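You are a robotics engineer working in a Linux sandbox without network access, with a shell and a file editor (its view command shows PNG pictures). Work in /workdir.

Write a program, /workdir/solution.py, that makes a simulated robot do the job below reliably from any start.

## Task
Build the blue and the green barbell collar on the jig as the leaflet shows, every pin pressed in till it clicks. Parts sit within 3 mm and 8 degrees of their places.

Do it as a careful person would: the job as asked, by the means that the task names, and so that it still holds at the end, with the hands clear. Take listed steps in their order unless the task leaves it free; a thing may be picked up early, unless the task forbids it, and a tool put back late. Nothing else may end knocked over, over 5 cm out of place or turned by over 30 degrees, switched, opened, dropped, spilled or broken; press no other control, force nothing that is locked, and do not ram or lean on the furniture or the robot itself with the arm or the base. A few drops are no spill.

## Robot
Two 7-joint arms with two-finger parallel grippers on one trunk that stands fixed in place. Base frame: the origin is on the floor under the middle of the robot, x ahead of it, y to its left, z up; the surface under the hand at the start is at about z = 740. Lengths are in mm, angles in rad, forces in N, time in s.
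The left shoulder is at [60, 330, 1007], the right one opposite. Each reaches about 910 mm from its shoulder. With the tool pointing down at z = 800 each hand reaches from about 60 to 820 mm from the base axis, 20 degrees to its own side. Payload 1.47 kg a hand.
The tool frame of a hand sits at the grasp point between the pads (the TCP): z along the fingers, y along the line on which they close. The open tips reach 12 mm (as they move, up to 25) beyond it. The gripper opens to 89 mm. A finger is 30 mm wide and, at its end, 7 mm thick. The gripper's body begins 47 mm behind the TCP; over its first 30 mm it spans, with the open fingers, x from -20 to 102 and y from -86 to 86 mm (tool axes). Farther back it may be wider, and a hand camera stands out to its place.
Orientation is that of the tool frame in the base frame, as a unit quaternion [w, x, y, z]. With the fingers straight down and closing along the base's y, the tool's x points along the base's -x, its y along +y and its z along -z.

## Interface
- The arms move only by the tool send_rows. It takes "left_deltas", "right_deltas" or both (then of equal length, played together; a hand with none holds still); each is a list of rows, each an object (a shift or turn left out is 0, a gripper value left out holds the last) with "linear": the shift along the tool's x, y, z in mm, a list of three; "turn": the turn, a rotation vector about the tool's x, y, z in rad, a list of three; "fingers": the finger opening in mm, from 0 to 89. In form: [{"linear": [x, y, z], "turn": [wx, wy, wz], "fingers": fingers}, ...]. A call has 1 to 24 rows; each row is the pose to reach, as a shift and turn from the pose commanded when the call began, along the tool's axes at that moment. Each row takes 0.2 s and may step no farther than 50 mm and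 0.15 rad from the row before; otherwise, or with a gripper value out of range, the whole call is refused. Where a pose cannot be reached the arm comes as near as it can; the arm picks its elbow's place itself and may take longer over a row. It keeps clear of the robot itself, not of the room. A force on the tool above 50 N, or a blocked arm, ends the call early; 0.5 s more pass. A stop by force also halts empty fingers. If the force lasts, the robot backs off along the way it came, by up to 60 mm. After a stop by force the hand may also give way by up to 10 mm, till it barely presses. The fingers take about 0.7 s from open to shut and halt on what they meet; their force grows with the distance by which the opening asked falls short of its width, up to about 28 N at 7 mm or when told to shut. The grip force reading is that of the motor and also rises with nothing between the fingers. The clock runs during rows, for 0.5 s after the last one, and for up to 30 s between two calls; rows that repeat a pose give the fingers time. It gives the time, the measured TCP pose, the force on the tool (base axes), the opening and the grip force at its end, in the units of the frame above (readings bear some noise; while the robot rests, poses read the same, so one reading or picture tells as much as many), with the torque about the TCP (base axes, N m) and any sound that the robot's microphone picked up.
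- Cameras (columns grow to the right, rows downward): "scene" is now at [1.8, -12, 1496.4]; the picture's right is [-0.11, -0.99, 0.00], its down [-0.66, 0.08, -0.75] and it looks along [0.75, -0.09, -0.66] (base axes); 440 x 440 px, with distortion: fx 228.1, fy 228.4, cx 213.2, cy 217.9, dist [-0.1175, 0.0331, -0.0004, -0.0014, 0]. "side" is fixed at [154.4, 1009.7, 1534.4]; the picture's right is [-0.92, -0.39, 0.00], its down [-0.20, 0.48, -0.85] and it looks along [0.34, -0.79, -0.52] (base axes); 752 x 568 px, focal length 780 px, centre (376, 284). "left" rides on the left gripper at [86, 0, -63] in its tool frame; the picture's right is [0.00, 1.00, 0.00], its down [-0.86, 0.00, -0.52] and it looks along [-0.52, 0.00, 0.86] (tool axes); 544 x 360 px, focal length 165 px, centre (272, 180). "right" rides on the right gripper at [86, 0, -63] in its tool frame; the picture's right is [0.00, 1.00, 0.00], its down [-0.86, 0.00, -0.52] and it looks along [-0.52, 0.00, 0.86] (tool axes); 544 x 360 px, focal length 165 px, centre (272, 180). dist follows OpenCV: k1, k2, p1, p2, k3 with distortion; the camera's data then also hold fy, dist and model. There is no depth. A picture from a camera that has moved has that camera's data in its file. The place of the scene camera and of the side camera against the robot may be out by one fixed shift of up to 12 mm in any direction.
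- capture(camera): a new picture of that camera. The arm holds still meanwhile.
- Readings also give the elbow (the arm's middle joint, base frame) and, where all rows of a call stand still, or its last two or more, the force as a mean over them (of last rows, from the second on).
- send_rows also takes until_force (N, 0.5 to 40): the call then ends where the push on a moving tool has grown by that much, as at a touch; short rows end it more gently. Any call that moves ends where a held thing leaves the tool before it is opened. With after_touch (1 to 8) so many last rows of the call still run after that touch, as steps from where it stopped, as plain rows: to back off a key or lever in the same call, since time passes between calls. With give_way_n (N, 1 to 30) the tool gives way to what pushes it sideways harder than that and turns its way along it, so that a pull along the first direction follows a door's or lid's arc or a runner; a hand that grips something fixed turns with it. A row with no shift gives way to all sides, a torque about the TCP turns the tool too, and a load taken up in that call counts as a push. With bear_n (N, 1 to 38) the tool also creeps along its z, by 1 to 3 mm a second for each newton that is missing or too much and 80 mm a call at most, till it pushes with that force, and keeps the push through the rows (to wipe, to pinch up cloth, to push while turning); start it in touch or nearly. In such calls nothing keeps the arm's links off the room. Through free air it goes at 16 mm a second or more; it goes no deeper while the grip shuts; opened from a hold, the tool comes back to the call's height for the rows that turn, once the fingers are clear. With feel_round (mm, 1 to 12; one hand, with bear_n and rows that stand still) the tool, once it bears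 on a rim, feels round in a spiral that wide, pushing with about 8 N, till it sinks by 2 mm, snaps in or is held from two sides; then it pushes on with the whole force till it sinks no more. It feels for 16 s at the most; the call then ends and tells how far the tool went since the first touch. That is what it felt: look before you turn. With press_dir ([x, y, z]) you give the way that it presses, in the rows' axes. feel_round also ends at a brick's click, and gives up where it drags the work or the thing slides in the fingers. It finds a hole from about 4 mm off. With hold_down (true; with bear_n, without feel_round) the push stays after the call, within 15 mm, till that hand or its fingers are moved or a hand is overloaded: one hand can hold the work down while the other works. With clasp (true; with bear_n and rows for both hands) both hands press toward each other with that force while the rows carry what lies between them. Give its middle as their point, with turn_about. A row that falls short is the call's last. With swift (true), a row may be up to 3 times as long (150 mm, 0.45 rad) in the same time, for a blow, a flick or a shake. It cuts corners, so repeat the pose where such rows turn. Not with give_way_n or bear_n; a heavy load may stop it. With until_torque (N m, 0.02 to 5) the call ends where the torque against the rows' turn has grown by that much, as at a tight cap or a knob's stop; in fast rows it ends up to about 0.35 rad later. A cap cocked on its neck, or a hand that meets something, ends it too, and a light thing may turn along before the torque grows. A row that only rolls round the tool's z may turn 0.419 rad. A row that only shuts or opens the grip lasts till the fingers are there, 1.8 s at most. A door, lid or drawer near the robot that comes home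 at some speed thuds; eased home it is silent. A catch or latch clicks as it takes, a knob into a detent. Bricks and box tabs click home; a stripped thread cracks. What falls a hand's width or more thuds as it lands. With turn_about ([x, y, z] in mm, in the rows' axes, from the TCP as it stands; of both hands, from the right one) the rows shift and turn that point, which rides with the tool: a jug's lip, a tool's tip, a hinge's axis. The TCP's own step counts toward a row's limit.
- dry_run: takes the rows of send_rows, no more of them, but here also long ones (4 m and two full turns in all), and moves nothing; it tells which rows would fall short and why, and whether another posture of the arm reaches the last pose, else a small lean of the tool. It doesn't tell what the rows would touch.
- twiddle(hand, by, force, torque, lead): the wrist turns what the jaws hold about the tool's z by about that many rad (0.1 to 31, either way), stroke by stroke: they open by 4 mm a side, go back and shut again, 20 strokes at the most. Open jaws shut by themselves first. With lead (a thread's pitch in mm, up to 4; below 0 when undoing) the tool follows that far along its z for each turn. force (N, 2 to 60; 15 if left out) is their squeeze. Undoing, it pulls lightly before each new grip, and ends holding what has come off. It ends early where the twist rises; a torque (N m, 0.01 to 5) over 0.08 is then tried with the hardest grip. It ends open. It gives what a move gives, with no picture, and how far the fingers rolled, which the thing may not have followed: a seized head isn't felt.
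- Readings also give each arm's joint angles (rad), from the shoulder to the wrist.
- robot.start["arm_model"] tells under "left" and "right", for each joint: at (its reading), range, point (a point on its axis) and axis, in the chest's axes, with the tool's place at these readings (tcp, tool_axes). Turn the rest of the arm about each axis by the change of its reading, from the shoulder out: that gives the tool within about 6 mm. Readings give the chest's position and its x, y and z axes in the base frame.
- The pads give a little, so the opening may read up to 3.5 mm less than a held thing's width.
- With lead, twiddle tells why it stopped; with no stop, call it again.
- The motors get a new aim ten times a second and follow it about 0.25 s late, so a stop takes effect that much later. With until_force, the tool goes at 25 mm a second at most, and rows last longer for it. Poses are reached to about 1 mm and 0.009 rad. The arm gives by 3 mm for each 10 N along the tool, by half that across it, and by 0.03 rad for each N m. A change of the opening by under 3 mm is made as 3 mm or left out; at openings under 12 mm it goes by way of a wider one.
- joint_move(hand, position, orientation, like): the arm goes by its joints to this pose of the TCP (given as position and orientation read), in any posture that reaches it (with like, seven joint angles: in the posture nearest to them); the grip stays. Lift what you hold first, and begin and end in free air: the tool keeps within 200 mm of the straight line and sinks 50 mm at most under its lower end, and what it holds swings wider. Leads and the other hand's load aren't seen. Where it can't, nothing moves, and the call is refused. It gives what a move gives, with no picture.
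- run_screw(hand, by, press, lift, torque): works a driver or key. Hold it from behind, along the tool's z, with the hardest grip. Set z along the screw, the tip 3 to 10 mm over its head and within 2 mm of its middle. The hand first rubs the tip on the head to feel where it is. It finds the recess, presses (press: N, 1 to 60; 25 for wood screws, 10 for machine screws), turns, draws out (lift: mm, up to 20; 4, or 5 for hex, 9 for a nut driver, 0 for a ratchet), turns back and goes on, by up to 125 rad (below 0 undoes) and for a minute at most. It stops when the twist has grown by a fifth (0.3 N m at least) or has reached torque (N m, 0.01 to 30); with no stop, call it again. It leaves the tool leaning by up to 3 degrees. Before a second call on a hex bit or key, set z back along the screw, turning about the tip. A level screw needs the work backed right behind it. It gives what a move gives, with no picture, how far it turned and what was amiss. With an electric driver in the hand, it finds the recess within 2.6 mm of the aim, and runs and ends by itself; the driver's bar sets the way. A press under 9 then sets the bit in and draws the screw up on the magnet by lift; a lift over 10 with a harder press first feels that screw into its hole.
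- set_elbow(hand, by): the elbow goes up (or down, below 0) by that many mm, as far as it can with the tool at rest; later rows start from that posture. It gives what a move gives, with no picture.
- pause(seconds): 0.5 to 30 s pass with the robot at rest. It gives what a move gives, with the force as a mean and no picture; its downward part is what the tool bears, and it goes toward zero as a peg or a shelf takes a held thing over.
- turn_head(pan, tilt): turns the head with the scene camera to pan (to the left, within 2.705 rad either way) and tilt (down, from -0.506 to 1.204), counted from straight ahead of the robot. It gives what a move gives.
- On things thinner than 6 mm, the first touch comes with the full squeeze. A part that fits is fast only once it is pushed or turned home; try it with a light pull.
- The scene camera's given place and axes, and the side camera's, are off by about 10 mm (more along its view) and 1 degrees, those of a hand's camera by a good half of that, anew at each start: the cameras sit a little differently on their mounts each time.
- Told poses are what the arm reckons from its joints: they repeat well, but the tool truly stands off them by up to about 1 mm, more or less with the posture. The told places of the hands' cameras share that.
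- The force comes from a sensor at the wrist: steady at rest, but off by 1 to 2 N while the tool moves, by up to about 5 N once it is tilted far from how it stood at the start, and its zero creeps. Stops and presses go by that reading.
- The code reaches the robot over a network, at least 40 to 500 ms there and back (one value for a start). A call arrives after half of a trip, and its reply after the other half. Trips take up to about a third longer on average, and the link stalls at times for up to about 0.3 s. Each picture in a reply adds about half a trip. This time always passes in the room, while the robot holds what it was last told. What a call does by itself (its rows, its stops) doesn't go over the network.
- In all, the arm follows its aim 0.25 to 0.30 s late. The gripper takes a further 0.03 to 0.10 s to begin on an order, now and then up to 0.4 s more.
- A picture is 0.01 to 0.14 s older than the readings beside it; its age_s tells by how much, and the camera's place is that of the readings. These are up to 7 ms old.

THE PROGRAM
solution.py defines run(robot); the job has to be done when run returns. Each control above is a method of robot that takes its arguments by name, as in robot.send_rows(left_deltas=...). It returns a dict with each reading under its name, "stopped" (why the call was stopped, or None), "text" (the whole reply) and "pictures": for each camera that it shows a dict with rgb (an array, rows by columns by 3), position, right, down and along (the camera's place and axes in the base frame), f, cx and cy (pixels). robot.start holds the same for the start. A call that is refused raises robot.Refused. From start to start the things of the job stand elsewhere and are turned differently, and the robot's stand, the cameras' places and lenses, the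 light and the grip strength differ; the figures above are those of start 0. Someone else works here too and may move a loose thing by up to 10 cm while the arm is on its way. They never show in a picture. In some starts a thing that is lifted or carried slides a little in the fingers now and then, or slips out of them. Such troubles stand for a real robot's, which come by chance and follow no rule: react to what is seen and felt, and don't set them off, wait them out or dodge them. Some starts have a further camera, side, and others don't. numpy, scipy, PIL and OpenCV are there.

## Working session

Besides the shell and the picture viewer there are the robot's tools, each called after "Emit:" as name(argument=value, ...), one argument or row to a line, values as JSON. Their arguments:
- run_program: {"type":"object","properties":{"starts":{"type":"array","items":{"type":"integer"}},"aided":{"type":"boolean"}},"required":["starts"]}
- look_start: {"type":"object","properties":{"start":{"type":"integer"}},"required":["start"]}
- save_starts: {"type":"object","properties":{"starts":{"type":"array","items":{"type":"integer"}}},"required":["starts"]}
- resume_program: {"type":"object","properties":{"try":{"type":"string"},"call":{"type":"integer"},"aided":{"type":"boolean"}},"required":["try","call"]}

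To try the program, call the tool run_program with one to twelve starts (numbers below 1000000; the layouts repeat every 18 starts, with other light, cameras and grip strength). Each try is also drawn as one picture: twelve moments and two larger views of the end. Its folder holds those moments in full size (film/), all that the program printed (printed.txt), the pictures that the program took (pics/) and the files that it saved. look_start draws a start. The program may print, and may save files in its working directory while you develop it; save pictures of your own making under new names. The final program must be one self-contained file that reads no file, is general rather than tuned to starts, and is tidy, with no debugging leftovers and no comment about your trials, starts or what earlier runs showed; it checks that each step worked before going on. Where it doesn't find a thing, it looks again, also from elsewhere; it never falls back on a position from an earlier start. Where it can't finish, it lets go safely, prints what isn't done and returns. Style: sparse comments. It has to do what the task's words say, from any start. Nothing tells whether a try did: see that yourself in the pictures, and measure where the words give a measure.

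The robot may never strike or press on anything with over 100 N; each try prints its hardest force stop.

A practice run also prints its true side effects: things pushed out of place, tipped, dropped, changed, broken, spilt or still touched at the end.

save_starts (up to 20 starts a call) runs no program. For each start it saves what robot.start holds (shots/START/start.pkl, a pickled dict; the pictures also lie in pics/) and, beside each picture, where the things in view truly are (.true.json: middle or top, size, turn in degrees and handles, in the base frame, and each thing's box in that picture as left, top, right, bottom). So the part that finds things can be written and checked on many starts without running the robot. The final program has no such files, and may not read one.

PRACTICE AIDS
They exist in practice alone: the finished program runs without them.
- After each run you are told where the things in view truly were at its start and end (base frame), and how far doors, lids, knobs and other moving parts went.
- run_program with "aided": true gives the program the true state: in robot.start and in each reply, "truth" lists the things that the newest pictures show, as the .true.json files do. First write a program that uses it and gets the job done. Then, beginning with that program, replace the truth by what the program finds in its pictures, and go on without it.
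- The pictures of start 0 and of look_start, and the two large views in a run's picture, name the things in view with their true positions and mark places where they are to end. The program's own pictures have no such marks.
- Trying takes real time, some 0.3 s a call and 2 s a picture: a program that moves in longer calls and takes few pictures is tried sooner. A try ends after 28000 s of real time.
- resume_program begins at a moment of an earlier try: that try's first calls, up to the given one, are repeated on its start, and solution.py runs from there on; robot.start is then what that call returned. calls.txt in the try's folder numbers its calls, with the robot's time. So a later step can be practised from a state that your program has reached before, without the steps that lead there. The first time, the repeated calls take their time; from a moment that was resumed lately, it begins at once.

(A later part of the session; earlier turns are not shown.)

```bash
cd /workdir && cat src/g_plan.py src/e_room.py
```

```text
# ---------------------------------------------------------------- grips and plans

Grip = namedtuple('Grip', 'tool width cost')
Plan = namedtuple('Plan', 'cost arm grip opening goal final')
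Sweep = namedtuple('Sweep', 'cost arm tool way')
CROWDING = {-1: np.inf, 0: 7, 1: 3.5, 2: 1.7, 3: .7, 4.5: .2, 6: 0}


def pinches(corner, along, width, lean, cost):
    """The two grips that close across a level direction, leaning towards it, with the fingers' lowest corner there."""
    way = np.sin(lean) * along - np.cos(lean) * Z
    place = corner + 16 * (np.cos(lean) * along + np.sin(lean) * Z) - fingertip(width) * way
    for closing in (np.cross(Z, along), np.cross(along, Z)):
        yield Grip(frame(np.c_[np.cross(closing, way), closing, way], place), width, cost)


def spread_below(depth, lean):
    """From where to where, seen from their lowest corner, leaning fingers touch a wall that they overlap by depth."""
    return 1 - depth * np.tan(lean), min(31 * np.cos(lean), depth / (np.tan(lean) + 1e-6))


def jaw_grips(kind):
    for aside, (low, lean), way in itertools.product(
            (0, 7, -7, 14, -14, 21, -21), ((23.5, 0), (23.5, 8), (23.5, 15), (23.5, 21), (14, 15), (14, 28), (14, 38)), (1, -1)):
        first, last = spread_below(TOP - low, rad(lean))
        inner = np.sqrt(BORE ** 2 - ((last - first) / 2) ** 2)
        out = np.r_[polar(1, SLOTS[kind] + aside), 0]
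        along = way * np.cross(Z, out)
        if lean or way > 0:
            yield from pinches(out * (inner + RIM) / 2 - along * (first + last) / 2 + low * Z, along, RIM - inner, rad(lean),
                               lean / 12 + (aside / 10) ** 2 + (low < 20))


def lever_grips():
    for lean, way in itertools.product((0, 8, 15, 22, 30, 38), (1, -1)):
        if lean == 0 and way < 0:
            continue
        low = 8.5 - lean / 7
        first, last = spread_below(HALF - low, rad(lean))
        out = np.r_[unit(HANDLE[3] - HANDLE[2]), 0]
        for beyond in (1, 3, 5):
            corner = np.r_[HANDLE[2], low] + out * (beyond - first if way > 0 else beyond + last)
            yield from pinches(corner, way * out, 9.1, rad(lean), lean / 10 + beyond / 4)
        for degrees in range(-45, 61, 15):
            out = np.r_[polar(1, degrees), 0]
            yield from pinches(np.r_[EYE, low] + out * (-4 - first if way > 0 else last - 4), way * out, 17, rad(lean), 3 + lean / 10)


def face_grips(points, height):
    """Grips on the upper and the lower face around these points, for a part that has fallen over."""
    for point, degrees, aside, closing in itertools.product(points, range(0, 360, 20), (0, 8, -8), (Z, -Z)):
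        way = np.r_[polar(1, degrees), 0]
        along = np.cross(closing, way)
        place = np.r_[point, height / 2] + (6 - fingertip(height)) * way + aside * along
        yield Grip(frame(np.c_[along, closing, way], place), height, 1 + abs(aside) / 6)


def pad_grips():
    """Grips on the faces of a standing pad, and on the edges of a lying one's plate or dovetail."""
    for lean, way in ((0, 1), (10, 1), (10, -1), (18, 1), (18, -1)):
        yield from pinches(np.array([-way * 15 * np.cos(rad(lean)), 1, 29 - lean / 5]), way * X, 8, rad(lean), lean / 8)
    for side, width in ((1, 12), (-1, 20)):
        lying = frame(np.array([X, -side * Z, side * Y]), (4 - side) * Z)
        for lean, z in ((0, 35), (0, 46), (24, 37), (30, 37), (50, 33), (56, 32)):
            for grip in pinches(np.array([0, -side * z, 3.8]), side * Y, width, rad(lean), 1 + (lean < 20)):
                yield grip._replace(tool=inv(lying) @ grip.tool)


def both_ends(grips, height):
    mirror = frame(np.diag([1, 1, -1]), height * Z)
    return [each for grip in grips for each in (grip, grip._replace(tool=mirror @ grip.tool @ np.diag([1, -1, 1, 1])))]


def pin_grips():
    """Grips on a lying pin. Those on its head that lean towards its tip can stand it upright."""
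    lying, grips = RESTS['pin'][0], []
    head = moved(lying, HEAD / 2 * Z)
    for lean, way in [(lean, 1) for lean in (0, 10, 20, 24, 28, 32, 42, 47, 52)] + [(lean, -1) for lean in (0, 10, 20, 30, 40)]:
        inset = (head[2] - .4) * np.tan(rad(45 - lean))
        for farther in (0, 11, -5) if lean == 0 else (0,):
            corner = np.array([head[0] - way * (inset + farther), 0, .4])
            grips += pinches(corner, way * X, 11.8, rad(lean), min(abs(lean - 24), abs(lean - 47) + 8, 16) / 8 + (farther < 0))
    for lean, way, x in ((0, 1, 4), (0, 1, 12), (0, 1, 19), (20, 1, 10), (35, 1, 16), (35, -1, 20)):
        grips += pinches(np.array([x, 0, .4]), way * X, 5.7, rad(lean), 2 + x / 12)
    return [grip._replace(tool=inv(lying) @ grip.tool) for grip in grips]


@functools.cache
def grips_on(kind):
    """The grips whose fingers meet nothing of the part before they are shut on it. Hiding it behind them costs."""
    solid = SOLIDS[kind]
    if kind in JAWS:
        grips = both_ends(jaw_grips(kind), TOP) + [*face_grips(polar(34, SLOTS[kind] + np.r_[-45:46:15]), TOP)]
    elif kind == 'lever':
        grips = both_ends(lever_grips(), HALF) + [*face_grips([EYE, (0, -49), POST - (0, 7), *HANDLE], HALF)]
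    else:
        grips = both_ends(pad_grips(), PAD_HEIGHT) if kind == 'pad' else pin_grips()
    return [grip._replace(cost=grip.cost + max(0, -moved(inv(grip.tool), solid.middle)[0] - 15) / 12) for grip in grips
            if moved(inv(grip.tool), solid.hull)[:, 2].min() > -28
            and not any(solid.holds(moved(grip.tool, finger_points(grip.width + more))).any() for more in (2.5, 8))]


def turns_needed(kind, down):
    """How often a part that rests with gravity in this direction of its frame has to be turned over."""
    upright = 1 if kind == 'pin' else abs(down[..., 2]) if kind == 'pad' else -down[..., 2]
    return 1 * (upright < .9) + (upright < -.9)


@functools.cache
def tumbles(kind):
    """For each direction of gravity in SPHERE, the one at which the part comes to rest."""
    return SOLIDS[kind].settle(SPHERE)


def centred(solid, pose):
    return shift(moved(pose, solid.middle) * (-1, -1, 0)) @ pose


def releases(kind, grip):
    """The best poses, with their costs, in which to let go of a part over the origin.

    One that the hand cannot stand upright is let go tilted, so that it tips over."""
    solid, options = SOLIDS[kind], []
    hand = moved(grip.tool, np.vstack([finger_points(grip.width + 14), (BODY + 7 * RING[:, None]).reshape(-1, 3)]))
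    for pose in RESTS[kind]:
        if not turns_needed(kind, -pose[2, :3]) and (pose @ grip.tool)[2, 2] < -.45:
            options.append((0, pose))
    for lean, degrees in [] if options else [(0, 0), *lattice(rad([20, 35, 45, 55, 60, 65]), range(0, 360, 30))]:
        down = grip.tool[:3, :3] @ np.r_[polar(np.sin(lean), degrees), np.cos(lean)]
        depth, ends = (solid.hull @ down).max(), tumbles(kind)[SPHERE @ down > np.cos(.2)]
        drop = max(0, (hand @ down).max() + .5 - depth)
        if drop < 7:
            fall = depth + drop - solid.middle @ down - ((solid.hull - solid.middle) @ ends.T).max(0).min()
            cost = 12 * turns_needed(kind, ends).max() + 5 * (1 - ends @ down).max() + fall / 5 + drop / 3 + 2 * lean
            options.append((cost, shift((depth + drop) * Z) @ turn(swing(down, -Z))))
    return [(cost, centred(solid, pose)) for cost, pose in sorted(options, key=lambda option: option[0])[:2]]


class Task:
    """One part to fit. It hovers over one of its alike goals and comes in from aside.

    A pin or a pad is let go 'proud' mm above its goal in the part of the 'base' task, and then pressed home."""

    def __init__(self, name, kind, colour, goals, hover, aside=0 * X, proud=0, base=None):
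        self.name, self.kind, self.colour, self.goals = name, kind, colour, goals
        self.hover, self.aside, self.proud, self.base = hover, aside, proud, base
        self.thing, self.done, self.steps = None, False, 0

    def true_to_base(self, goal):
        """The goal, shifted as far as its base stands off."""
        if self.base is None:
            return goal
        return frame(goal[:3, :3], moved(self.base.thing.pose @ inv(self.base.goals[0]), goal[:3, 3]))


def list_tasks(jig):
    """The leaflet's steps, each for the blue collar on the left boss and the green one on the right."""
    collars = {'blue': jig.pose @ shift(-70 * X), 'green': jig.pose @ shift(70 * X)}
    parts, pins, pads = {}, [], []
    for kind, level, hover, aside in (('hinge jaw', 0, 30, (0, 0)), ('catch jaw', 0, 47, (-1, -1.7)),
                                      ('lever jaw', 0, 47, (1, -1.7)), ('lever', 19.3, 28, (0, -1.5))):
        for colour, pose in collars.items():
            parts[colour, kind] = Task(f'{kind} of the {colour} collar', kind, 'red' if kind == 'lever' else colour,
                                       [pose @ shift(level * Z)], hover, pose[:3, :2] @ aside)
    for colour, pose in collars.items():
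        for kind, hole, level in (('lever', EYE, 38.8), ('catch jaw', KNUCKLES[0], TOP), ('lever jaw', KNUCKLES[1], TOP)):
            goals = [pose @ flat(*hole, level, rad(degrees)) for degrees in range(0, 360, 10)]
            pins.append(Task(f'pin of the {colour} {kind}', 'pin', 'steel', goals, 39, proud=14, base=parts[colour, kind]))
        for kind, degrees in SLOTS.items():
            goal = pose @ turn(rad(degrees - 90) * Z) @ shift(28.8 * Y)
            goals = [goal, goal @ shift(PAD_HEIGHT * Z) @ DOWN]
            pads.append(Task(f'pad of the {colour} {kind}', 'pad', 'black', goals, 46, -.7 * goal[:3, 1], 20, parts[colour, kind]))
    return list(parts.values()) + pins + pads


def effort(arm, tool, lift=45):
    """How hard it is for the arm to reach the pose from above."""
    if tool[2, 2] > -.4:
        return np.inf
    return max(arm.strain(tool), arm.strain(shift(lift * Z) @ tool)) + max(0, -arm.sign * tool[1, 3] - 180) / 50


def shunned(arm, tool, failures):
    """A cost for coming near the poses in which that arm has failed."""
    return sum(8 * np.exp(-(norm((tool - pose)[:3] * (30, 30, 30, 1)) / 18) ** 2) for who, pose in failures if who is arm)


class Planner:
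    """Chooses the arm and the grip that take a thing to its goal, if need be by way of a free place on the table."""

    def __init__(self, bench, arms, task, thing, failures):
        self.bench, self.arms, self.task, self.thing, self.failures = bench, arms, task, thing, failures
        pins = [other for other in bench.loose if other.kind == 'pin' and other is not thing]
        self.around, self.without = bench.relief(), bench.relief(thing)
        self.firm, self.bare = bench.relief(*pins), bench.relief(thing, *pins)
        self.choices = [(arm, grip, self.fittings(arm, grip)) for grip in grips_on(thing.kind) for arm in arms]
        self.picks = [(*self.pick_cost(arm, grip), arm, grip, fittings) for arm, grip, fittings in self.choices]
        self.releases = {}

    def put_cost(self, arm, grip, pose):
        tool = pose @ grip.tool
        cost = effort(arm, tool)
        return cost if cost == np.inf else cost + CROWDING[self.without.room(tool, grip.width + 6)] / 2

    def pick_cost(self, arm, grip):
        """The cost of taking the thing so, and the opening for it. Pins nearby may be nudged."""
        tool = self.thing.pose @ grip.tool
        cost = effort(arm, tool) + grip.cost + 5 * abs(tool[2, 1])
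        if cost == np.inf:
            return cost, 0
        return min((cost + abs(grip.width + 16 - opening) / 8
                    + min(CROWDING[self.around.room(tool, opening)], CROWDING[self.firm.room(tool, opening)] + 4), opening)
                   for opening in grip.width + np.array([16, 12, 8] + [26, 38] * int(abs(tool[2, 1]) > .15)))

    def fittings(self, arm, grip, spare=0):
        """The goals that the grip can take the thing to, but for the spare height, with their costs."""
        costs = [self.put_cost(arm, grip, shift((self.task.proud + spare) * Z) @ goal) for goal in self.task.goals]
        return [(cost, goal, True) for cost, goal in zip(costs, self.task.goals) if cost < np.inf]

    def free_places(self):
        """Frames on the table with room all round, from which the upright thing can go on to its goal, with their costs."""
        bench, solid, spots, chosen, places = self.bench, self.thing.solid, [], [], []
        room = cv2.distanceTransform(np.uint8(self.without.fine < bench.table + 1), cv2.DIST_L2, 5)
        for x, y in lattice(range(-340, 341, 20), range(-200, 101, 20)):
            spot = bench.spot(x, y)
            free = min(room[self.without.cells(spot)], bench.inset(spot) - 5, *[norm(spot - hint) - 25 for hint in bench.hints['steel']])
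            if free > solid.radius + 12:
                cost = max(0, solid.radius + 50 - free) / 10 + norm(spot - self.thing.middle) / 200 + abs(spot[0] - 520) / 150
                spots.append((cost, x > 0, spot))
        onward = sorted(((grip.cost + min(cost for cost, _, _ in fittings), arm, grip) for arm, grip, fittings in self.choices
                         if fittings), key=lambda option: option[0])[:16]
        upright = centred(solid, RESTS[self.thing.kind][0])
        for cost, side, spot in sorted(spots, key=lambda option: option[0]):
            if all(norm(spot - other) > 70 for _, other in chosen) and sum(side == other for other, _ in chosen) < 3:
                chosen.append((side, spot))
                for degrees in range(0, 360, 30):
                    place = flat(*spot, rad(degrees))
                    more = min([extra + self.put_cost(arm, grip, place @ upright) for extra, arm, grip in onward] + [12])
                    places.append((4 + cost + more, place))
        return places

    def releases_of(self, grip):
        key = grip.tool.tobytes()
        if key not in self.releases:
            self.releases[key] = releases(self.thing.kind, grip)
        return self.releases[key]

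    def stagings(self, arm, grip, spare=0):
        return [(cost + more + self.put_cost(arm, grip, shift(spare * Z) @ place @ pose), place @ pose, False)
                for cost, place in self.free_places for more, pose in self.releases_of(grip)]

    def plans(self, cost, opening, arm, grip, deliveries):
        return [Plan(cost + more + shunned(arm, pose @ grip.tool, self.failures), arm, grip, opening, pose, final)
                for more, pose, final in deliveries if cost + more < np.inf]

    def plan(self, misses):
        """The best way to take the thing from where it lies, after so many misses at its goal."""
        picks = [(cost + shunned(arm, self.thing.pose @ grip.tool, self.failures), opening, arm, grip, fittings)
                 for cost, opening, arm, grip, fittings in self.picks if cost < np.inf]
        plans = [plan for cost, *way in picks for plan in self.plans(cost + 2.5 * misses, *way)]
        if all(plan.cost > 7 for plan in plans):
            picks.sort(key=lambda pick: pick[0] + min([cost for cost, _ in self.releases_of(pick[3])] + [np.inf]))
            plans += [plan for *way, _ in picks[:8] for plan in self.plans(*way, self.stagings(*way[2:]))]
        return min(plans, key=lambda plan: plan.cost, default=None)

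    def deliver(self, arm, misses):
        """The best place for the thing as it now sits in the fingers, after so many misses at its goal."""
        grip = Grip(inv(arm.held), arm.width, 0)
        plans = self.plans(2.5 * misses, 0, arm, grip, self.fittings(arm, grip, 3))
        if all(plan.cost > 5 for plan in plans):
            plans += self.plans(0, 0, arm, grip, self.stagings(arm, grip, 10))
        return min(plans, key=lambda plan: plan.cost, default=None)

    def remoteness(self):
        """For each cell of the relief, how far it is from a place where the thing could be gripped with ease."""
        bench, cells = self.bench, lattice(*[start + np.arange(count) for start, count in zip(Relief.CORNER, Relief.SIZE)])
        room = cv2.distanceTransform(np.uint8(self.bare.fine < bench.table + 1), cv2.DIST_L2, 5)
        reach = np.min([abs(norm(cells - arm.shoulder[:2], axis=1) - 470) for arm in self.arms], 0)
        easy = (reach < 160) & (bench.inset(np.c_[cells, 0 * reach]) > 60)
        return cv2.distanceTransform(np.uint8(~easy.reshape(room.shape) | (room < self.thing.solid.radius + 22)), cv2.DIST_L2, 5)

    def pushes(self):
        """Straight ways for the shut fingertips that take the thing nearer to such a place: cost, start and shift."""
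        thing, cells, body = self.thing, self.bare.cells, moved(self.thing.pose, self.thing.solid.hull)
        centre = moved(thing.pose, HEAD / 2 * Z) if thing.kind == 'pin' else thing.middle
        centre[2] = max(self.bench.table, body[:, 2].min())
        room = cv2.distanceTransform(np.uint8(self.bare.fine < centre[2] + 2), cv2.DIST_L2, 5)
        lengths, tips, pushes = np.arange(0, 340, 4), lattice(np.linspace(-15, 15, 9), (-7, 0, 7), [0]), []
        for degrees, edgewise, aside in lattice(range(0, 360, 15), (0, 1), range(-14, 15, 2)):
            axes = (self.bench.jig.pose @ turn(rad(degrees) * Z))[:3, :3]
            way, half, lead = axes[:, 1], 15 - 8 * edgewise, 16 + 8 * edgewise
            rear = body[(body @ way).argmin()] - centre
            start = frame(axes, centre + aside * axes[:, 0] + way * (rear @ way - lead)) @ turn(edgewise * np.pi / 2 * Z)
            margin = np.minimum.accumulate(room[cells(moved(start, tips) + way * lengths[:, None, None])].min(1))
            trail = centre + way * (lengths[:, None] - 9).clip(0)
            remote, inset = self.remoteness[cells(trail)], self.bench.inset(trail)
            astray = np.maximum(abs(np.array([0, rear @ axes[:, 0]]) - aside) - half + 6, 0)
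            costs = (lengths * (1 + astray.sum() / 6 + edgewise) / 130 + 6 / (margin + .1) + remote / 20 + 3 * (remote > 0)
                     + (90 - inset).clip(0) / 30 + abs(aside) / 14 + 2 * edgewise)
            costs[(margin < 2.5) | (np.minimum.accumulate(room[cells(trail)]) < 2) | (lengths < 36) | (abs(aside) >= half)
                  | (inset < min(50, inset[0] - 3)) | (remote > max(0, remote[0] - 12))] = np.inf
            for limit in {costs.argmin() + 1, costs.argmin() // 2 + 1}:
                pushes.append((costs[:limit].min(), start, way * lengths[costs[:limit].argmin()]))
        return [push for push in sorted(pushes, key=lambda push: push[0])[:80] if push[0] < np.inf]

    def sweep(self):
        """The best push for a thing that lies in a tight or a far place."""
        sweeps, leans = [], np.vstack([0 * X, rad(12) * RING[1:], rad(24) * RING[1:]])
        for (cost, start, way), lean, yaw in itertools.product(self.pushes, leans, (0, np.pi)):
            tip = about(start[:3, 3], np.r_[0 * X, lean]) @ start @ turn(yaw * Z) @ DOWN
            lift = 1 + 15 * abs(tip[2, 0]) + 7 * abs(tip[2, 1])
            tool = shift(lift * Z) @ tip @ shift(-fingertip(0) * Z)
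            for arm in self.arms if lift < 7 else ():
                strain = max(effort(arm, tool), effort(arm, shift(way) @ tool))
                sweeps.append(Sweep(7 + cost + lift / 2 + strain + shunned(arm, tool, self.failures), arm, tool, way))
        for sweep in sorted((sweep for sweep in sweeps if sweep.cost < np.inf), key=lambda sweep: sweep.cost):
            shares = np.linspace(1, 0, int(norm(sweep.way) / 25) + 2)
            if self.firm.room(sweep.tool, 0) >= 0 and all(self.bare.room(shift(share * sweep.way) @ sweep.tool, 0) >= 0 for share in shares):
                return sweep
        return None


# ---------------------------------------------------------------- room to move

RING = np.c_[np.vstack([(0, 0), polar(1, np.arange(0, 360, 45))]), np.zeros(9)]
BODY = np.vstack([lattice(*[np.linspace(a, b, int((b - a) / 14) + 2) for a, b in block]) for block in (
    ((-38, 38), (-55, 55), (-160, -53)), ((38, 102), (-50, 50), (-95, -47)),
    ((-90, -38), (-35, 35), (-170, -110)), ((-48, 48), (-48, 48), (-290, -160)))])
BODY = BODY[np.unique(np.r_[ConvexHull(BODY).vertices, np.nonzero(BODY[:, 2] > -70)[0], np.arange(0, len(BODY), 3)])]
FINGER = lattice(np.linspace(-16, 16, 11), (0, .5, 1), np.r_[0:20:3, 20:76:7])


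def finger_points(gap):
    wide, share, back = FINGER.T
    points = np.c_[wide, gap / 2 + share * np.interp(back, (0, 36, 58, 75), (7, 21.5, 40, 42)), fingertip(gap) - back]
    return np.vstack([points, points * (1, -1, 1)])


class Relief:
    """The heights of the table and of the things on it, on a 1 mm grid."""
    CORNER, SIZE = np.array([100, -850]), np.array([1100, 1700])

    def __init__(self, ground, things):
        heights = ground.copy()
        for thing in things:
            points = moved(thing.pose, np.vstack([thing.solid.skin, thing.solid.points]))
            np.maximum.at(heights, self.cells(points), np.float32(points[:, 2]))
        self.fine = cv2.morphologyEx(heights, cv2.MORPH_CLOSE, np.ones((5, 5), np.uint8))
        self.coarse = cv2.dilate(self.fine, np.ones((17, 17), np.uint8))

    def cells(self, points):
        cells = np.rint(points[..., :2] - self.CORNER).astype(int).clip(0, self.SIZE - 1)
        return cells[..., 0], cells[..., 1]

    def above(self, points, margin=None):
        """How high the points are above what is under them, or within the margin of that."""
        if margin is None:
            return float((points[:, 2] - self.coarse[self.cells(points)]).min())
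        return float((points[:, 2] - self.fine[self.cells(points + margin * RING[:, None])]).min())

    def room(self, pose, gap):
        """How far the fingers keep from things as they come down to the pose; below 0 if the hand does not fit."""
        body, fingers, room = moved(pose, BODY), moved(pose, finger_points(gap)), -1
        for margin in (0, 1, 2, 3, 4.5, 6):
            if self.above(fingers, margin) < 0:
                break
            room = margin
        if room < 0 or self.above(body) > 6:
            return room
        return 0 if self.above(body, 4) > 3 else -1

    def route(self, arm, chain, points, floor):
        """Stances from the first to the last of the chain that keep the points above the floor and clear of things."""
        start, end = chain
        routes = []
        for back in (0, 40, 90, 150, 220):
            ends = [start, end] if back == 0 else [start, start - np.r_[back, np.zeros(5)], end - np.r_[back, np.zeros(5)], end]
            steps = [start] + [step for a, b in zip(ends, ends[1:]) for step in steps_between(a, b, 12)]
            clouds = [moved(pose_of(step), points) for step in steps]
            level = max(step[2] + 10 - min(self.above(cloud), cloud[:, 2].min() - floor) for step, cloud in zip(steps, clouds))
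            raised = [np.r_[step[:2], max(step[2], level), step[3:]] for step in ends]
            path = [step for a, b in zip(raised, raised[1:]) for step in steps_between(a, b)]
            stiff = sum(arm.stretch(pose_of(step)) > 646 or arm.stretch(pose_of(step)) < 200 for step in path)
            routes.append((level + .3 * back + 40 * stiff, back, raised))
            if level < min(start[2], end[2]) + 10 and not stiff:
                break
        return [start] + min(routes)[2] + [end]


def gaze(target, distance, yaw, pitch):
    """A tool pose whose camera has the target in clear view, ahead of the fingers."""
    slant = np.interp(distance, (110, 170), (.08, .35))
    sight = CAMERA[:3, 3] + distance * np.array([-np.sin(slant), 0, np.cos(slant)])
    return shift(target) @ turn(yaw * Z) @ DOWN @ turn(pitch * Y) @ shift(-sight)
```

```bash
cd /workdir && cat src/a_geo.py src/d_arm.py; cat dev/lib.py dev/show.py dev/lg.sh dev/ed.py
```

```text
"""Builds the blue and the green barbell collar on the jig, in the leaflet's order.

Lengths are in mm, angles in rad unless called degrees, poses are 4 x 4 matrices in the base frame.
"""
import contextlib
import functools
import itertools
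from collections import defaultdict, namedtuple

import cv2
import numpy as np
from scipy.spatial import ConvexHull
from scipy.spatial.transform import Rotation

X, Y, Z = np.eye(3)
inv, norm, rad = np.linalg.inv, np.linalg.norm, np.radians


class Setback(Exception):
    """A step did not work out, but may be tried again."""


class OutOfReach(Setback):
    """The arm cannot get to a pose."""


class Deadlock(Exception):
    """The job cannot go on."""


# ---------------------------------------------------------------- poses

def frame(axes, place):
    pose = np.eye(4)
    pose[:3, :3], pose[:3, 3] = axes, place
    return pose


def shift(place):
    return frame(np.eye(3), place)


def turn(vector):
    return frame(cv2.Rodrigues(np.array(vector, float))[0], 0)


def flat(x, y, z, yaw):
    return shift((x, y, z)) @ turn(yaw * Z)


def about(point, motion):
    """Shifts by motion[:3] and turns by motion[3:] about the point."""
    return shift(point + motion[:3]) @ turn(motion[3:]) @ shift(-point)


def turn_of(pose):
    return Rotation.from_matrix(pose[:3, :3]).as_rotvec()


def moved(pose, points):
    return points @ pose[:3, :3].T + pose[:3, 3]


def unit(vectors):
    return vectors / (norm(vectors, axis=-1, keepdims=True) + 1e-9)


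def wrap(angle):
    return (angle + np.pi) % (2 * np.pi) - np.pi


def swing(start, end):
    """The least turn that takes one direction to another."""
    axis = np.cross(start, end)
    if norm(axis) < 1e-6:
        axis = 1e-9 * X
    return axis / norm(axis) * np.arctan2(norm(axis), start @ end)


def lattice(*spans):
    return np.stack(np.meshgrid(*spans, indexing='ij'), -1).reshape(-1, len(spans)).astype(float)


def round_kernel(radius):
    return cv2.getStructuringElement(cv2.MORPH_ELLIPSE, (2 * radius + 1, 2 * radius + 1))


def directions(count):
    """That many unit vectors, spread evenly."""
    z, angle = np.linspace(-1, 1, count), 2.39996 * np.arange(count)
    return np.c_[np.sqrt(1 - z * z) * np.cos(angle), np.sqrt(1 - z * z) * np.sin(angle), z]


DOWN, SPHERE = turn(np.pi * Y), directions(1500)


# ---------------------------------------------------------------- arms

def stance_of(pose):
    """Splits a tool pose into its place, its lean from straight down and its yaw."""
    lean = swing(-Z, pose[:3, 2])
    upright = turn(-lean) @ pose @ DOWN
    return np.r_[pose[:3, 3], lean[:2], np.arctan2(upright[1, 0], upright[0, 0])]


def pose_of(stance):
    return shift(stance[:3]) @ turn((stance[3], stance[4], 0)) @ turn(stance[5] * Z) @ DOWN


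def steps_between(start, end, stride=45, twist=.14):
    """Stances from after the start to the end, no farther apart than a row may step."""
    way = end - start
    count = int(max(norm(way[:3]) / stride, (norm(way[3:5]) + abs(way[5])) / twist)) + 1
    return [start + way * k / count for k in range(1, count + 1)]


def row(start, pose):
    step = inv(start) @ pose
    return {'linear': step[:3, 3].tolist(), 'turn': turn_of(step).tolist()}


class Link:
    """The robot and its latest readings."""

    def __init__(self, robot):
        self.robot, self.readings, self.clicks = robot, robot.start, 0

    def call(self, control, **arguments):
        try:
            self.readings = getattr(self.robot, control)(**arguments)
        except self.robot.Refused as refusal:
            raise Setback(f'{control} was refused: {refusal}') from None
        self.clicks += any(sound in str(self.readings.get('heard')) for sound in ('snap', 'click'))
        return self.readings


class Arm:
    def __init__(self, link, side):
        self.link, self.side, self.sign = link, side, 1 if side == 'left' else -1
        start = link.robot.start
        self.shoulder = (np.array(start['chest position'])
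                         + np.array(start['arm_model'][side]['point'][1]) @ np.array(start['chest axes']))
        self.waiting = flat(300, self.sign * 560, 1020, self.sign * rad(90)) @ DOWN
        self.mount, self.offset, self.bias, self.skews = CAMERA, np.zeros(3), np.zeros(3), []
        self.load, self.held, self.width = None, None, 0

    def read(self, name):
        return np.array(self.link.readings[f'{self.side}_{name}'], float)

    @property
    def gap(self):
        return float(self.read('finger_gap'))

    @property
    def waits(self):
        return norm((self.pose - self.waiting)[:3, 3]) < 40

    @property
    def holds(self):
        return self.load is not None and abs(self.gap - self.width) < 3

    @property
    def pose(self):
        w, x, y, z = self.read('orientation')
        return frame(Rotation.from_quat((x, y, z, w)).as_matrix(), self.read('position') + self.bias + self.offset)

    def wrist(self, pose):
        """With the elbow up, roughly: where the sixth joint lies, how far the seventh is turned, and how far the wrist
        is from being straight or bent backwards."""
        back = pose[:3, 3] - 247 * pose[:3, 2]
        out = unit((back - self.shoulder) * (1, 1, 0))
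        line = back - 70 * out - self.shoulder
        slope = np.arctan2(line[2], line @ out) - np.arccos(np.clip((norm(line) ** 2 + 34600) / (702 * norm(line)), -1, 1))
        forearm, side = out * np.cos(slope + .45) + Z * np.sin(slope + .45), np.array([-out[1], out[0], 0])
        x, y, _ = -forearm @ pose[:3, :3]
        bend = np.hypot(pose[:3, 2] @ side, max(0, pose[:3, 2] @ np.cross(side, forearm)))
        return back + 76 * unit(pose[:3, :2] @ (x, y)), wrap(self.sign * np.arctan2(y, x) - np.pi), bend

    def stretch(self, pose):
        return norm(self.wrist(pose)[0] - self.shoulder)

    def strain(self, pose):
        """A cost that grows near the ends of the arm's reach and of the wrist's turn."""
        joint, roll, bend = self.wrist(pose)
        stretch = norm(joint - self.shoulder)
        if not 230 < stretch < 643 or abs(roll) > 2.95 or bend < .33:
            return np.inf
        return max(0, stretch - 610) / 25 + max(0, 300 - stretch) / 40 + 2 * max(0, abs(roll) - 2.4) + 8 * max(0, .6 - bend)

    def wound(self, start, roll, pose):
        """The pose as a stance, with the yaw that keeps the wrist within its turn on the way there."""
        end = stance_of(pose)
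        end[5] = start[5] + wrap(end[5] - start[5])
        for share in np.linspace(0, 1, 7):
            roll += wrap(self.wrist(pose_of(start + (end - start) * share))[1] - roll)
        end[5] += self.sign * (wrap(roll) - roll)
        return end

    def stances(self, poses):
        """The present stance and those of the poses."""
        chain, roll = [stance_of(self.pose)], self.read('joint angles')[6]
        for pose in poses:
            chain.append(self.wound(chain[-1], roll, pose))
            roll = self.wrist(pose)[1]
        return chain

    def reaches(self, chain):
        """Whether the arm, as it stands, could follow the chain of stances."""
        legs = [(a, b) for a, b in zip(chain, chain[1:]) if norm(b - a) > 1e-3]
        for twist in (.5, .8, 1.2, 2):
            poses = [pose_of(step) for a, b in legs for step in steps_between(a, b, 900, twist)]
            if len(poses) <= 24:
                break
        rows, last = [row(self.pose, pose) for pose in poses], 0 * X
        for step in rows:
            turns = step['turn'] - np.outer((0, 2 * np.pi), unit(np.array(step['turn'])))
            last = turns[norm(turns - last, axis=1).argmin()]
            step['turn'] = last.tolist()
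        try:
            answer = self.link.robot.dry_run(**{f'{self.side}_deltas': rows})
        except self.link.robot.Refused as refusal:
            LOG('dry run refused', refusal)
            return True
        if answer.get(f'{self.side} hand would fall short'): LOG('   dry', len(poses), self.read('joint angles'), answer['text'][:250])
        return not answer.get(f'{self.side} hand would fall short')

    def run(self, chain, fingers=None, rest=0, stride=45, **options):
        """Moves through a chain of stances. Returns whether it ended at the force that the options ask for."""
        poses = [pose_of(step) for a, b in zip(chain, chain[1:]) for step in steps_between(a, b, stride)]
        poses += poses[-1:] * rest
        aim, grip = pose_of(chain[0]), {} if fingers is None else {'fingers': float(np.clip(fingers, 0, 89))}
        while poses:
            batch, poses = poses[:22], poses[22:]
            rows = {f'{self.side}_deltas': [{**row(aim, pose), **grip} for pose in batch]}
            reply, aim = self.link.call('send_rows', **rows, **options), batch[-1]
            if 'as was asked' in str(reply['stopped']):
                return True
            if reply['stopped']:
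                raise Setback(reply['stopped'])
            miss = inv(aim) @ self.pose
            if 'out of reach' in reply['text'] and max(norm(miss[:3, 3]), 60 * norm(turn_of(miss))) > (2 if options else 12):
                raise OutOfReach(f'the {self.side} arm fell short')
        return False

    def move(self, pose, fingers=None, rest=0, stride=45):
        self.run(self.stances([pose]), fingers, rest, stride)

    def settle(self, pose, within=.3):
        """Moves to a pose nearby and corrects what the arm misses it by."""
        for _ in range(4):
            if self.run(self.stances([pose]), rest=1, stride=5, until_force=4):
                raise Setback('the hand met something')
            miss = inv(pose) @ self.pose
            if norm(miss[:3, 3]) < within and norm(turn_of(miss)) < within / 50:
                return
        if norm(miss[:3, 3]) > 2.5:
            raise OutOfReach(f'the {self.side} arm fell short')

    def feel(self, way, force, stride=5):
        """Shifts the tool till it meets that force. Returns how far it stayed from the end of the way."""
        end = shift(way) @ self.pose
        self.run(self.stances([end]), stride=stride, until_force=force)
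        return float((end - self.pose)[:3, 3] @ unit(way))

    def press(self, depth, force):
        """Pushes straight down till it clicks, at most that far and that hard, and backs off. Returns how far it got.

        Under load the arm creeps sideways and would drag the work along, so each short step steers against that."""
        start, zero, clicks = self.pose[:3, 3], self.read('force'), self.link.clicks
        asked = gone = load = np.zeros(3)
        while self.link.clicks == clicks and load[2] < force and -gone[2] < depth and -asked[2] < depth + 1.5 * force:
            step = np.r_[(.15 * load - .6 * gone)[:2].clip(-1.5, 1.5), -2.2]
            self.move(shift(step) @ self.pose, rest=2)
            asked, gone, load = asked + step, self.pose[:3, 3] - start, self.read('force') - zero
            LOG('  push', gone, load, self.link.clicks - clicks)
        self.move(shift(gone - asked + 2 * Z) @ self.pose, stride=6)
        return -gone[2]

    def grip(self, opening):
        self.link.call('send_rows', **{f'{self.side}_deltas': [{'fingers': float(np.clip(opening, 0, 89))}] * 2})
        return self.gap

    def unfold(self):
        """Goes to the waiting place by the joints, which leaves the elbow up."""
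        x, y, z, w = Rotation.from_matrix(self.waiting[:3, :3]).as_quat()
        self.link.call('joint_move', hand=self.side, position=self.waiting[:3, 3].tolist(), orientation=[w, x, y, z],
                       like=[-.15, -.35, 0, 2.3, 0, 1.2, -1.9])

    def look(self):
        view = View(self, self.link.robot.capture(camera=self.side)['pictures'][self.side], self.gap)
        self.skews.append(view.told[:3, 3] - self.read('position'))
        self.trust(view)
        return view

    def trust(self, view):
        """Reckons the tool's place from now on as the view does."""
        self.bias = np.median(self.skews, 0) + view.slip
# offline access to the program's parts
import sys,pickle,glob,time,os
sys.path.insert(0,'/workdir/dev')
from rect import sheet,en
for _f in sorted(glob.glob('/workdir/src/[a-z]_*.py')): exec(compile(open(_f).read(),_f,'exec'))
np.set_printoptions(suppress=True,linewidth=200,precision=2)
class FakeRobot:
    def __init__(s,start): s.start=start
def start_of(n): return pickle.load(open(f'/workdir/shots/{n}/start.pkl','rb'))
def truth_of(n):
    import json
    out={}
    for f in glob.glob(f'/workdir/shots/{n}/pics/*.true.json'):
        for t in json.load(open(f))['things']: out[(t['name'],tuple(t['centre']))]=t
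    return list(out.values())
def overlay(v,things,k=3,crop=None,mask=False,scene=None,at=None):
    im=cv2.resize(en(v.image),None,fx=k,fy=k,interpolation=cv2.INTER_CUBIC); al=[]
    if mask:
        for c in cv2.findContours(cv2.resize(v.gripper_mask(),None,fx=k,fy=k,interpolation=cv2.INTER_NEAREST),cv2.RETR_LIST,cv2.CHAIN_APPROX_NONE)[0]: cv2.polylines(im,[c],True,(0,255,255),1)
    for t in things:
        P,uv,n=v.trace(t,things if scene is None else scene,2)
        if len(P)==0: continue
        d,w=v.find_steps(uv,n,2)
        for p,dd,ww in zip(uv,d,w):
            a=(p+.5)*k-.5; al.append(a)
            cv2.circle(im,tuple(np.round(a*8).astype(int)),7,(255,255,0) if ww>0 and abs(dd)<.7 else (255,0,0),-1,cv2.LINE_AA,3)
    if crop:
        c=(np.mean(al,0) if at is None and al else v.project(np.array(at if at is not None else things[0].middle,float))*k).astype(int); x=int(np.clip(c[0]-crop//2,0,im.shape[1]-crop)); y=int(np.clip(c[1]-crop//2,0,im.shape[0]-crop)); im=im[y:y+crop,x:x+crop]
    return im
def load_cal(n):
    d,m,J,R=pickle.load(open('/workdir/dev/cal.pkl','rb'))[n]
    st,shots=pickle.load(open(d+'/shots.pkl','rb')); L=Link(FakeRobot(st)); arms={h:Arm(L,h) for h in ('left','right')}
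    for h in arms: arms[h].mount=m[h]
    V=[]
    for tag,h,pic,gap in shots: v=View(arms[h],pic,gap); v.tag=tag; V.append(v)
    jig=Thing('jig','',J); rack=Thing('rack','wood',R)
    for h in arms:
        W=[v for v in V if v.arm.side==h]
        def put(x):
            for v in W: v.slip=x.copy()
        adjust(put,[2,2,2],[(v,t) for v in W if v.tag=='cal' for t in (jig,rack)],[jig,rack],(4,2))
    V0=[View(arms[h],st['pictures'][h],89) for h in arms]
    return st,arms,V,V0,jig,rack
def plane(v,T,x0,x1,y0,y1,s):
    g=lattice(np.arange(y1,y0,-1/s),np.arange(x0,x1,1/s),[0])[:,[1,0,2]]; n=len(np.arange(y1,y0,-1/s))
    return en(cv2.remap(v.image,np.float32(v.project(moved(T,g))).reshape(n,-1,2),None,cv2.INTER_CUBIC))

def LOG(*a): print(*[round(float(x),2) if isinstance(x,(float,np.floating)) else x for x in a])
OFF={'hinge jaw':(0,25.5),'catch jaw':(-23.7,-12.7),'lever jaw':(23.7,-12.7),'lever':(-18,-36),'pin':(0,0)}
def bench_of(n):
    if n in (0,):
        st,shots,out=pickle.load(open(f'/workdir/runs/008_start{n}/shots.pkl','rb')); L=Link(FakeRobot(st)); arms={h:Arm(L,h) for h in ('left','right')}
        V=[View(arms[h],p,g) for h,p,g in shots]
        for h in arms:
            arms[h].mount=out[h]['mount']; arms[h].offset=(out['left']['jig']-out[h]['jig'])[:3,3]
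        b=Bench(out['left']['jig']); b.rack.pose=out['left']['rack']; return b,V
    st,arms,V,V0,jig,rack=load_cal(n); b=Bench(jig.pose); b.rack.pose=rack.pose
    return b,V0+V

def full_bench(n):
    b,V=bench_of(n); lp,ps=pickle.load(open('/workdir/dev/parts.pkl','rb'))[n]
    b.leaflet=Thing('leaflet','',lp); b.loose=[Thing(*p) for p in ps]+[Thing('pad','black',b.rack.pose@shift(((k-2.5)*PITCH,-.6,0))) for k in range(6)]
    return b,V
def load_run(d):
    st,shots,out=pickle.load(open(d+'/shots.pkl','rb')); L=Link(FakeRobot(st)); arms={h:Arm(L,h) for h in ('left','right')}
    for h in arms: arms[h].mount,arms[h].offset=out['arms'][h]
    class Lazy(dict):
        def __missing__(s,k): h,p,g=shots[k]; s[k]=View(arms[h],p,g); return s[k]
    T=[Thing(*t) for t in out['things']]; b=Bench(T[0].pose); b.rack=T[1]; b.leaflet=T[2]; b.loose=T[3:]
    return b,Lazy(),out
# python dev/show.py RUNDIR sel [crop] ; sel = comma list of S numbers, ranges a-b or tags
exec(open('/workdir/dev/lib.py').read())
d=glob.glob('/workdir/runs/'+sys.argv[1]+'*')[0]; b,V,out=load_run(d); S=out['shows']; crop=int(sys.argv[3]) if len(sys.argv)>3 else 400; zoom=float(sys.argv[4]) if len(sys.argv)>4 else 2; ks=[]
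for w in sys.argv[2].split(','):
    ks+=[k for k,s in enumerate(S) if s[3]==w] if w.isalpha() else list(range(int(w.split('-')[0]),int(w.split('-')[-1])+1))
ims=[]
for k in ks:
    n,slip,T,tag=S[k]; v=V[n]; v.slip=slip; T=[Thing(*t) for t in T]
    im=overlay(v,T if not os.environ.get('BARE') else [],zoom,crop or None,at=T[0].middle).copy(); cv2.putText(im,'S%d %s %s'%(k,tag,T[0].kind),(3,14),0,.5,(255,0,255),1); ims.append(im)
sheet(ims,max(1,min(len(ims),1600//ims[0].shape[1])),'/workdir/v/a.png')
#!/bin/bash
# lg.sh RUN [from-time] [to-time] : the log without the routine lines
awk -v a=${2:-0} -v b=${3:-99999} '{ if ($1+0>=a && $1+0<=b && $2 ~ /^#/) print }' /workdir/runs/$1*/log.txt | grep -v "${X:-  push\|mount\|patch.*(\|   support\|   descend}" | sed 's/np.float64//g; s/  */ /g; s/\[ /[/g; s/ \]/]/g; s/array//g' | cut -c1-${W:-170}
def sub(f,a,b,n=1):
    f='/workdir/src/'+f if '/' not in f else f
    s=open(f).read(); assert s.count(a)>=1,(f,a); assert n!=1 or s.count(a)==1,('many',f,a); open(f,'w').write(s.replace(a,b))
```

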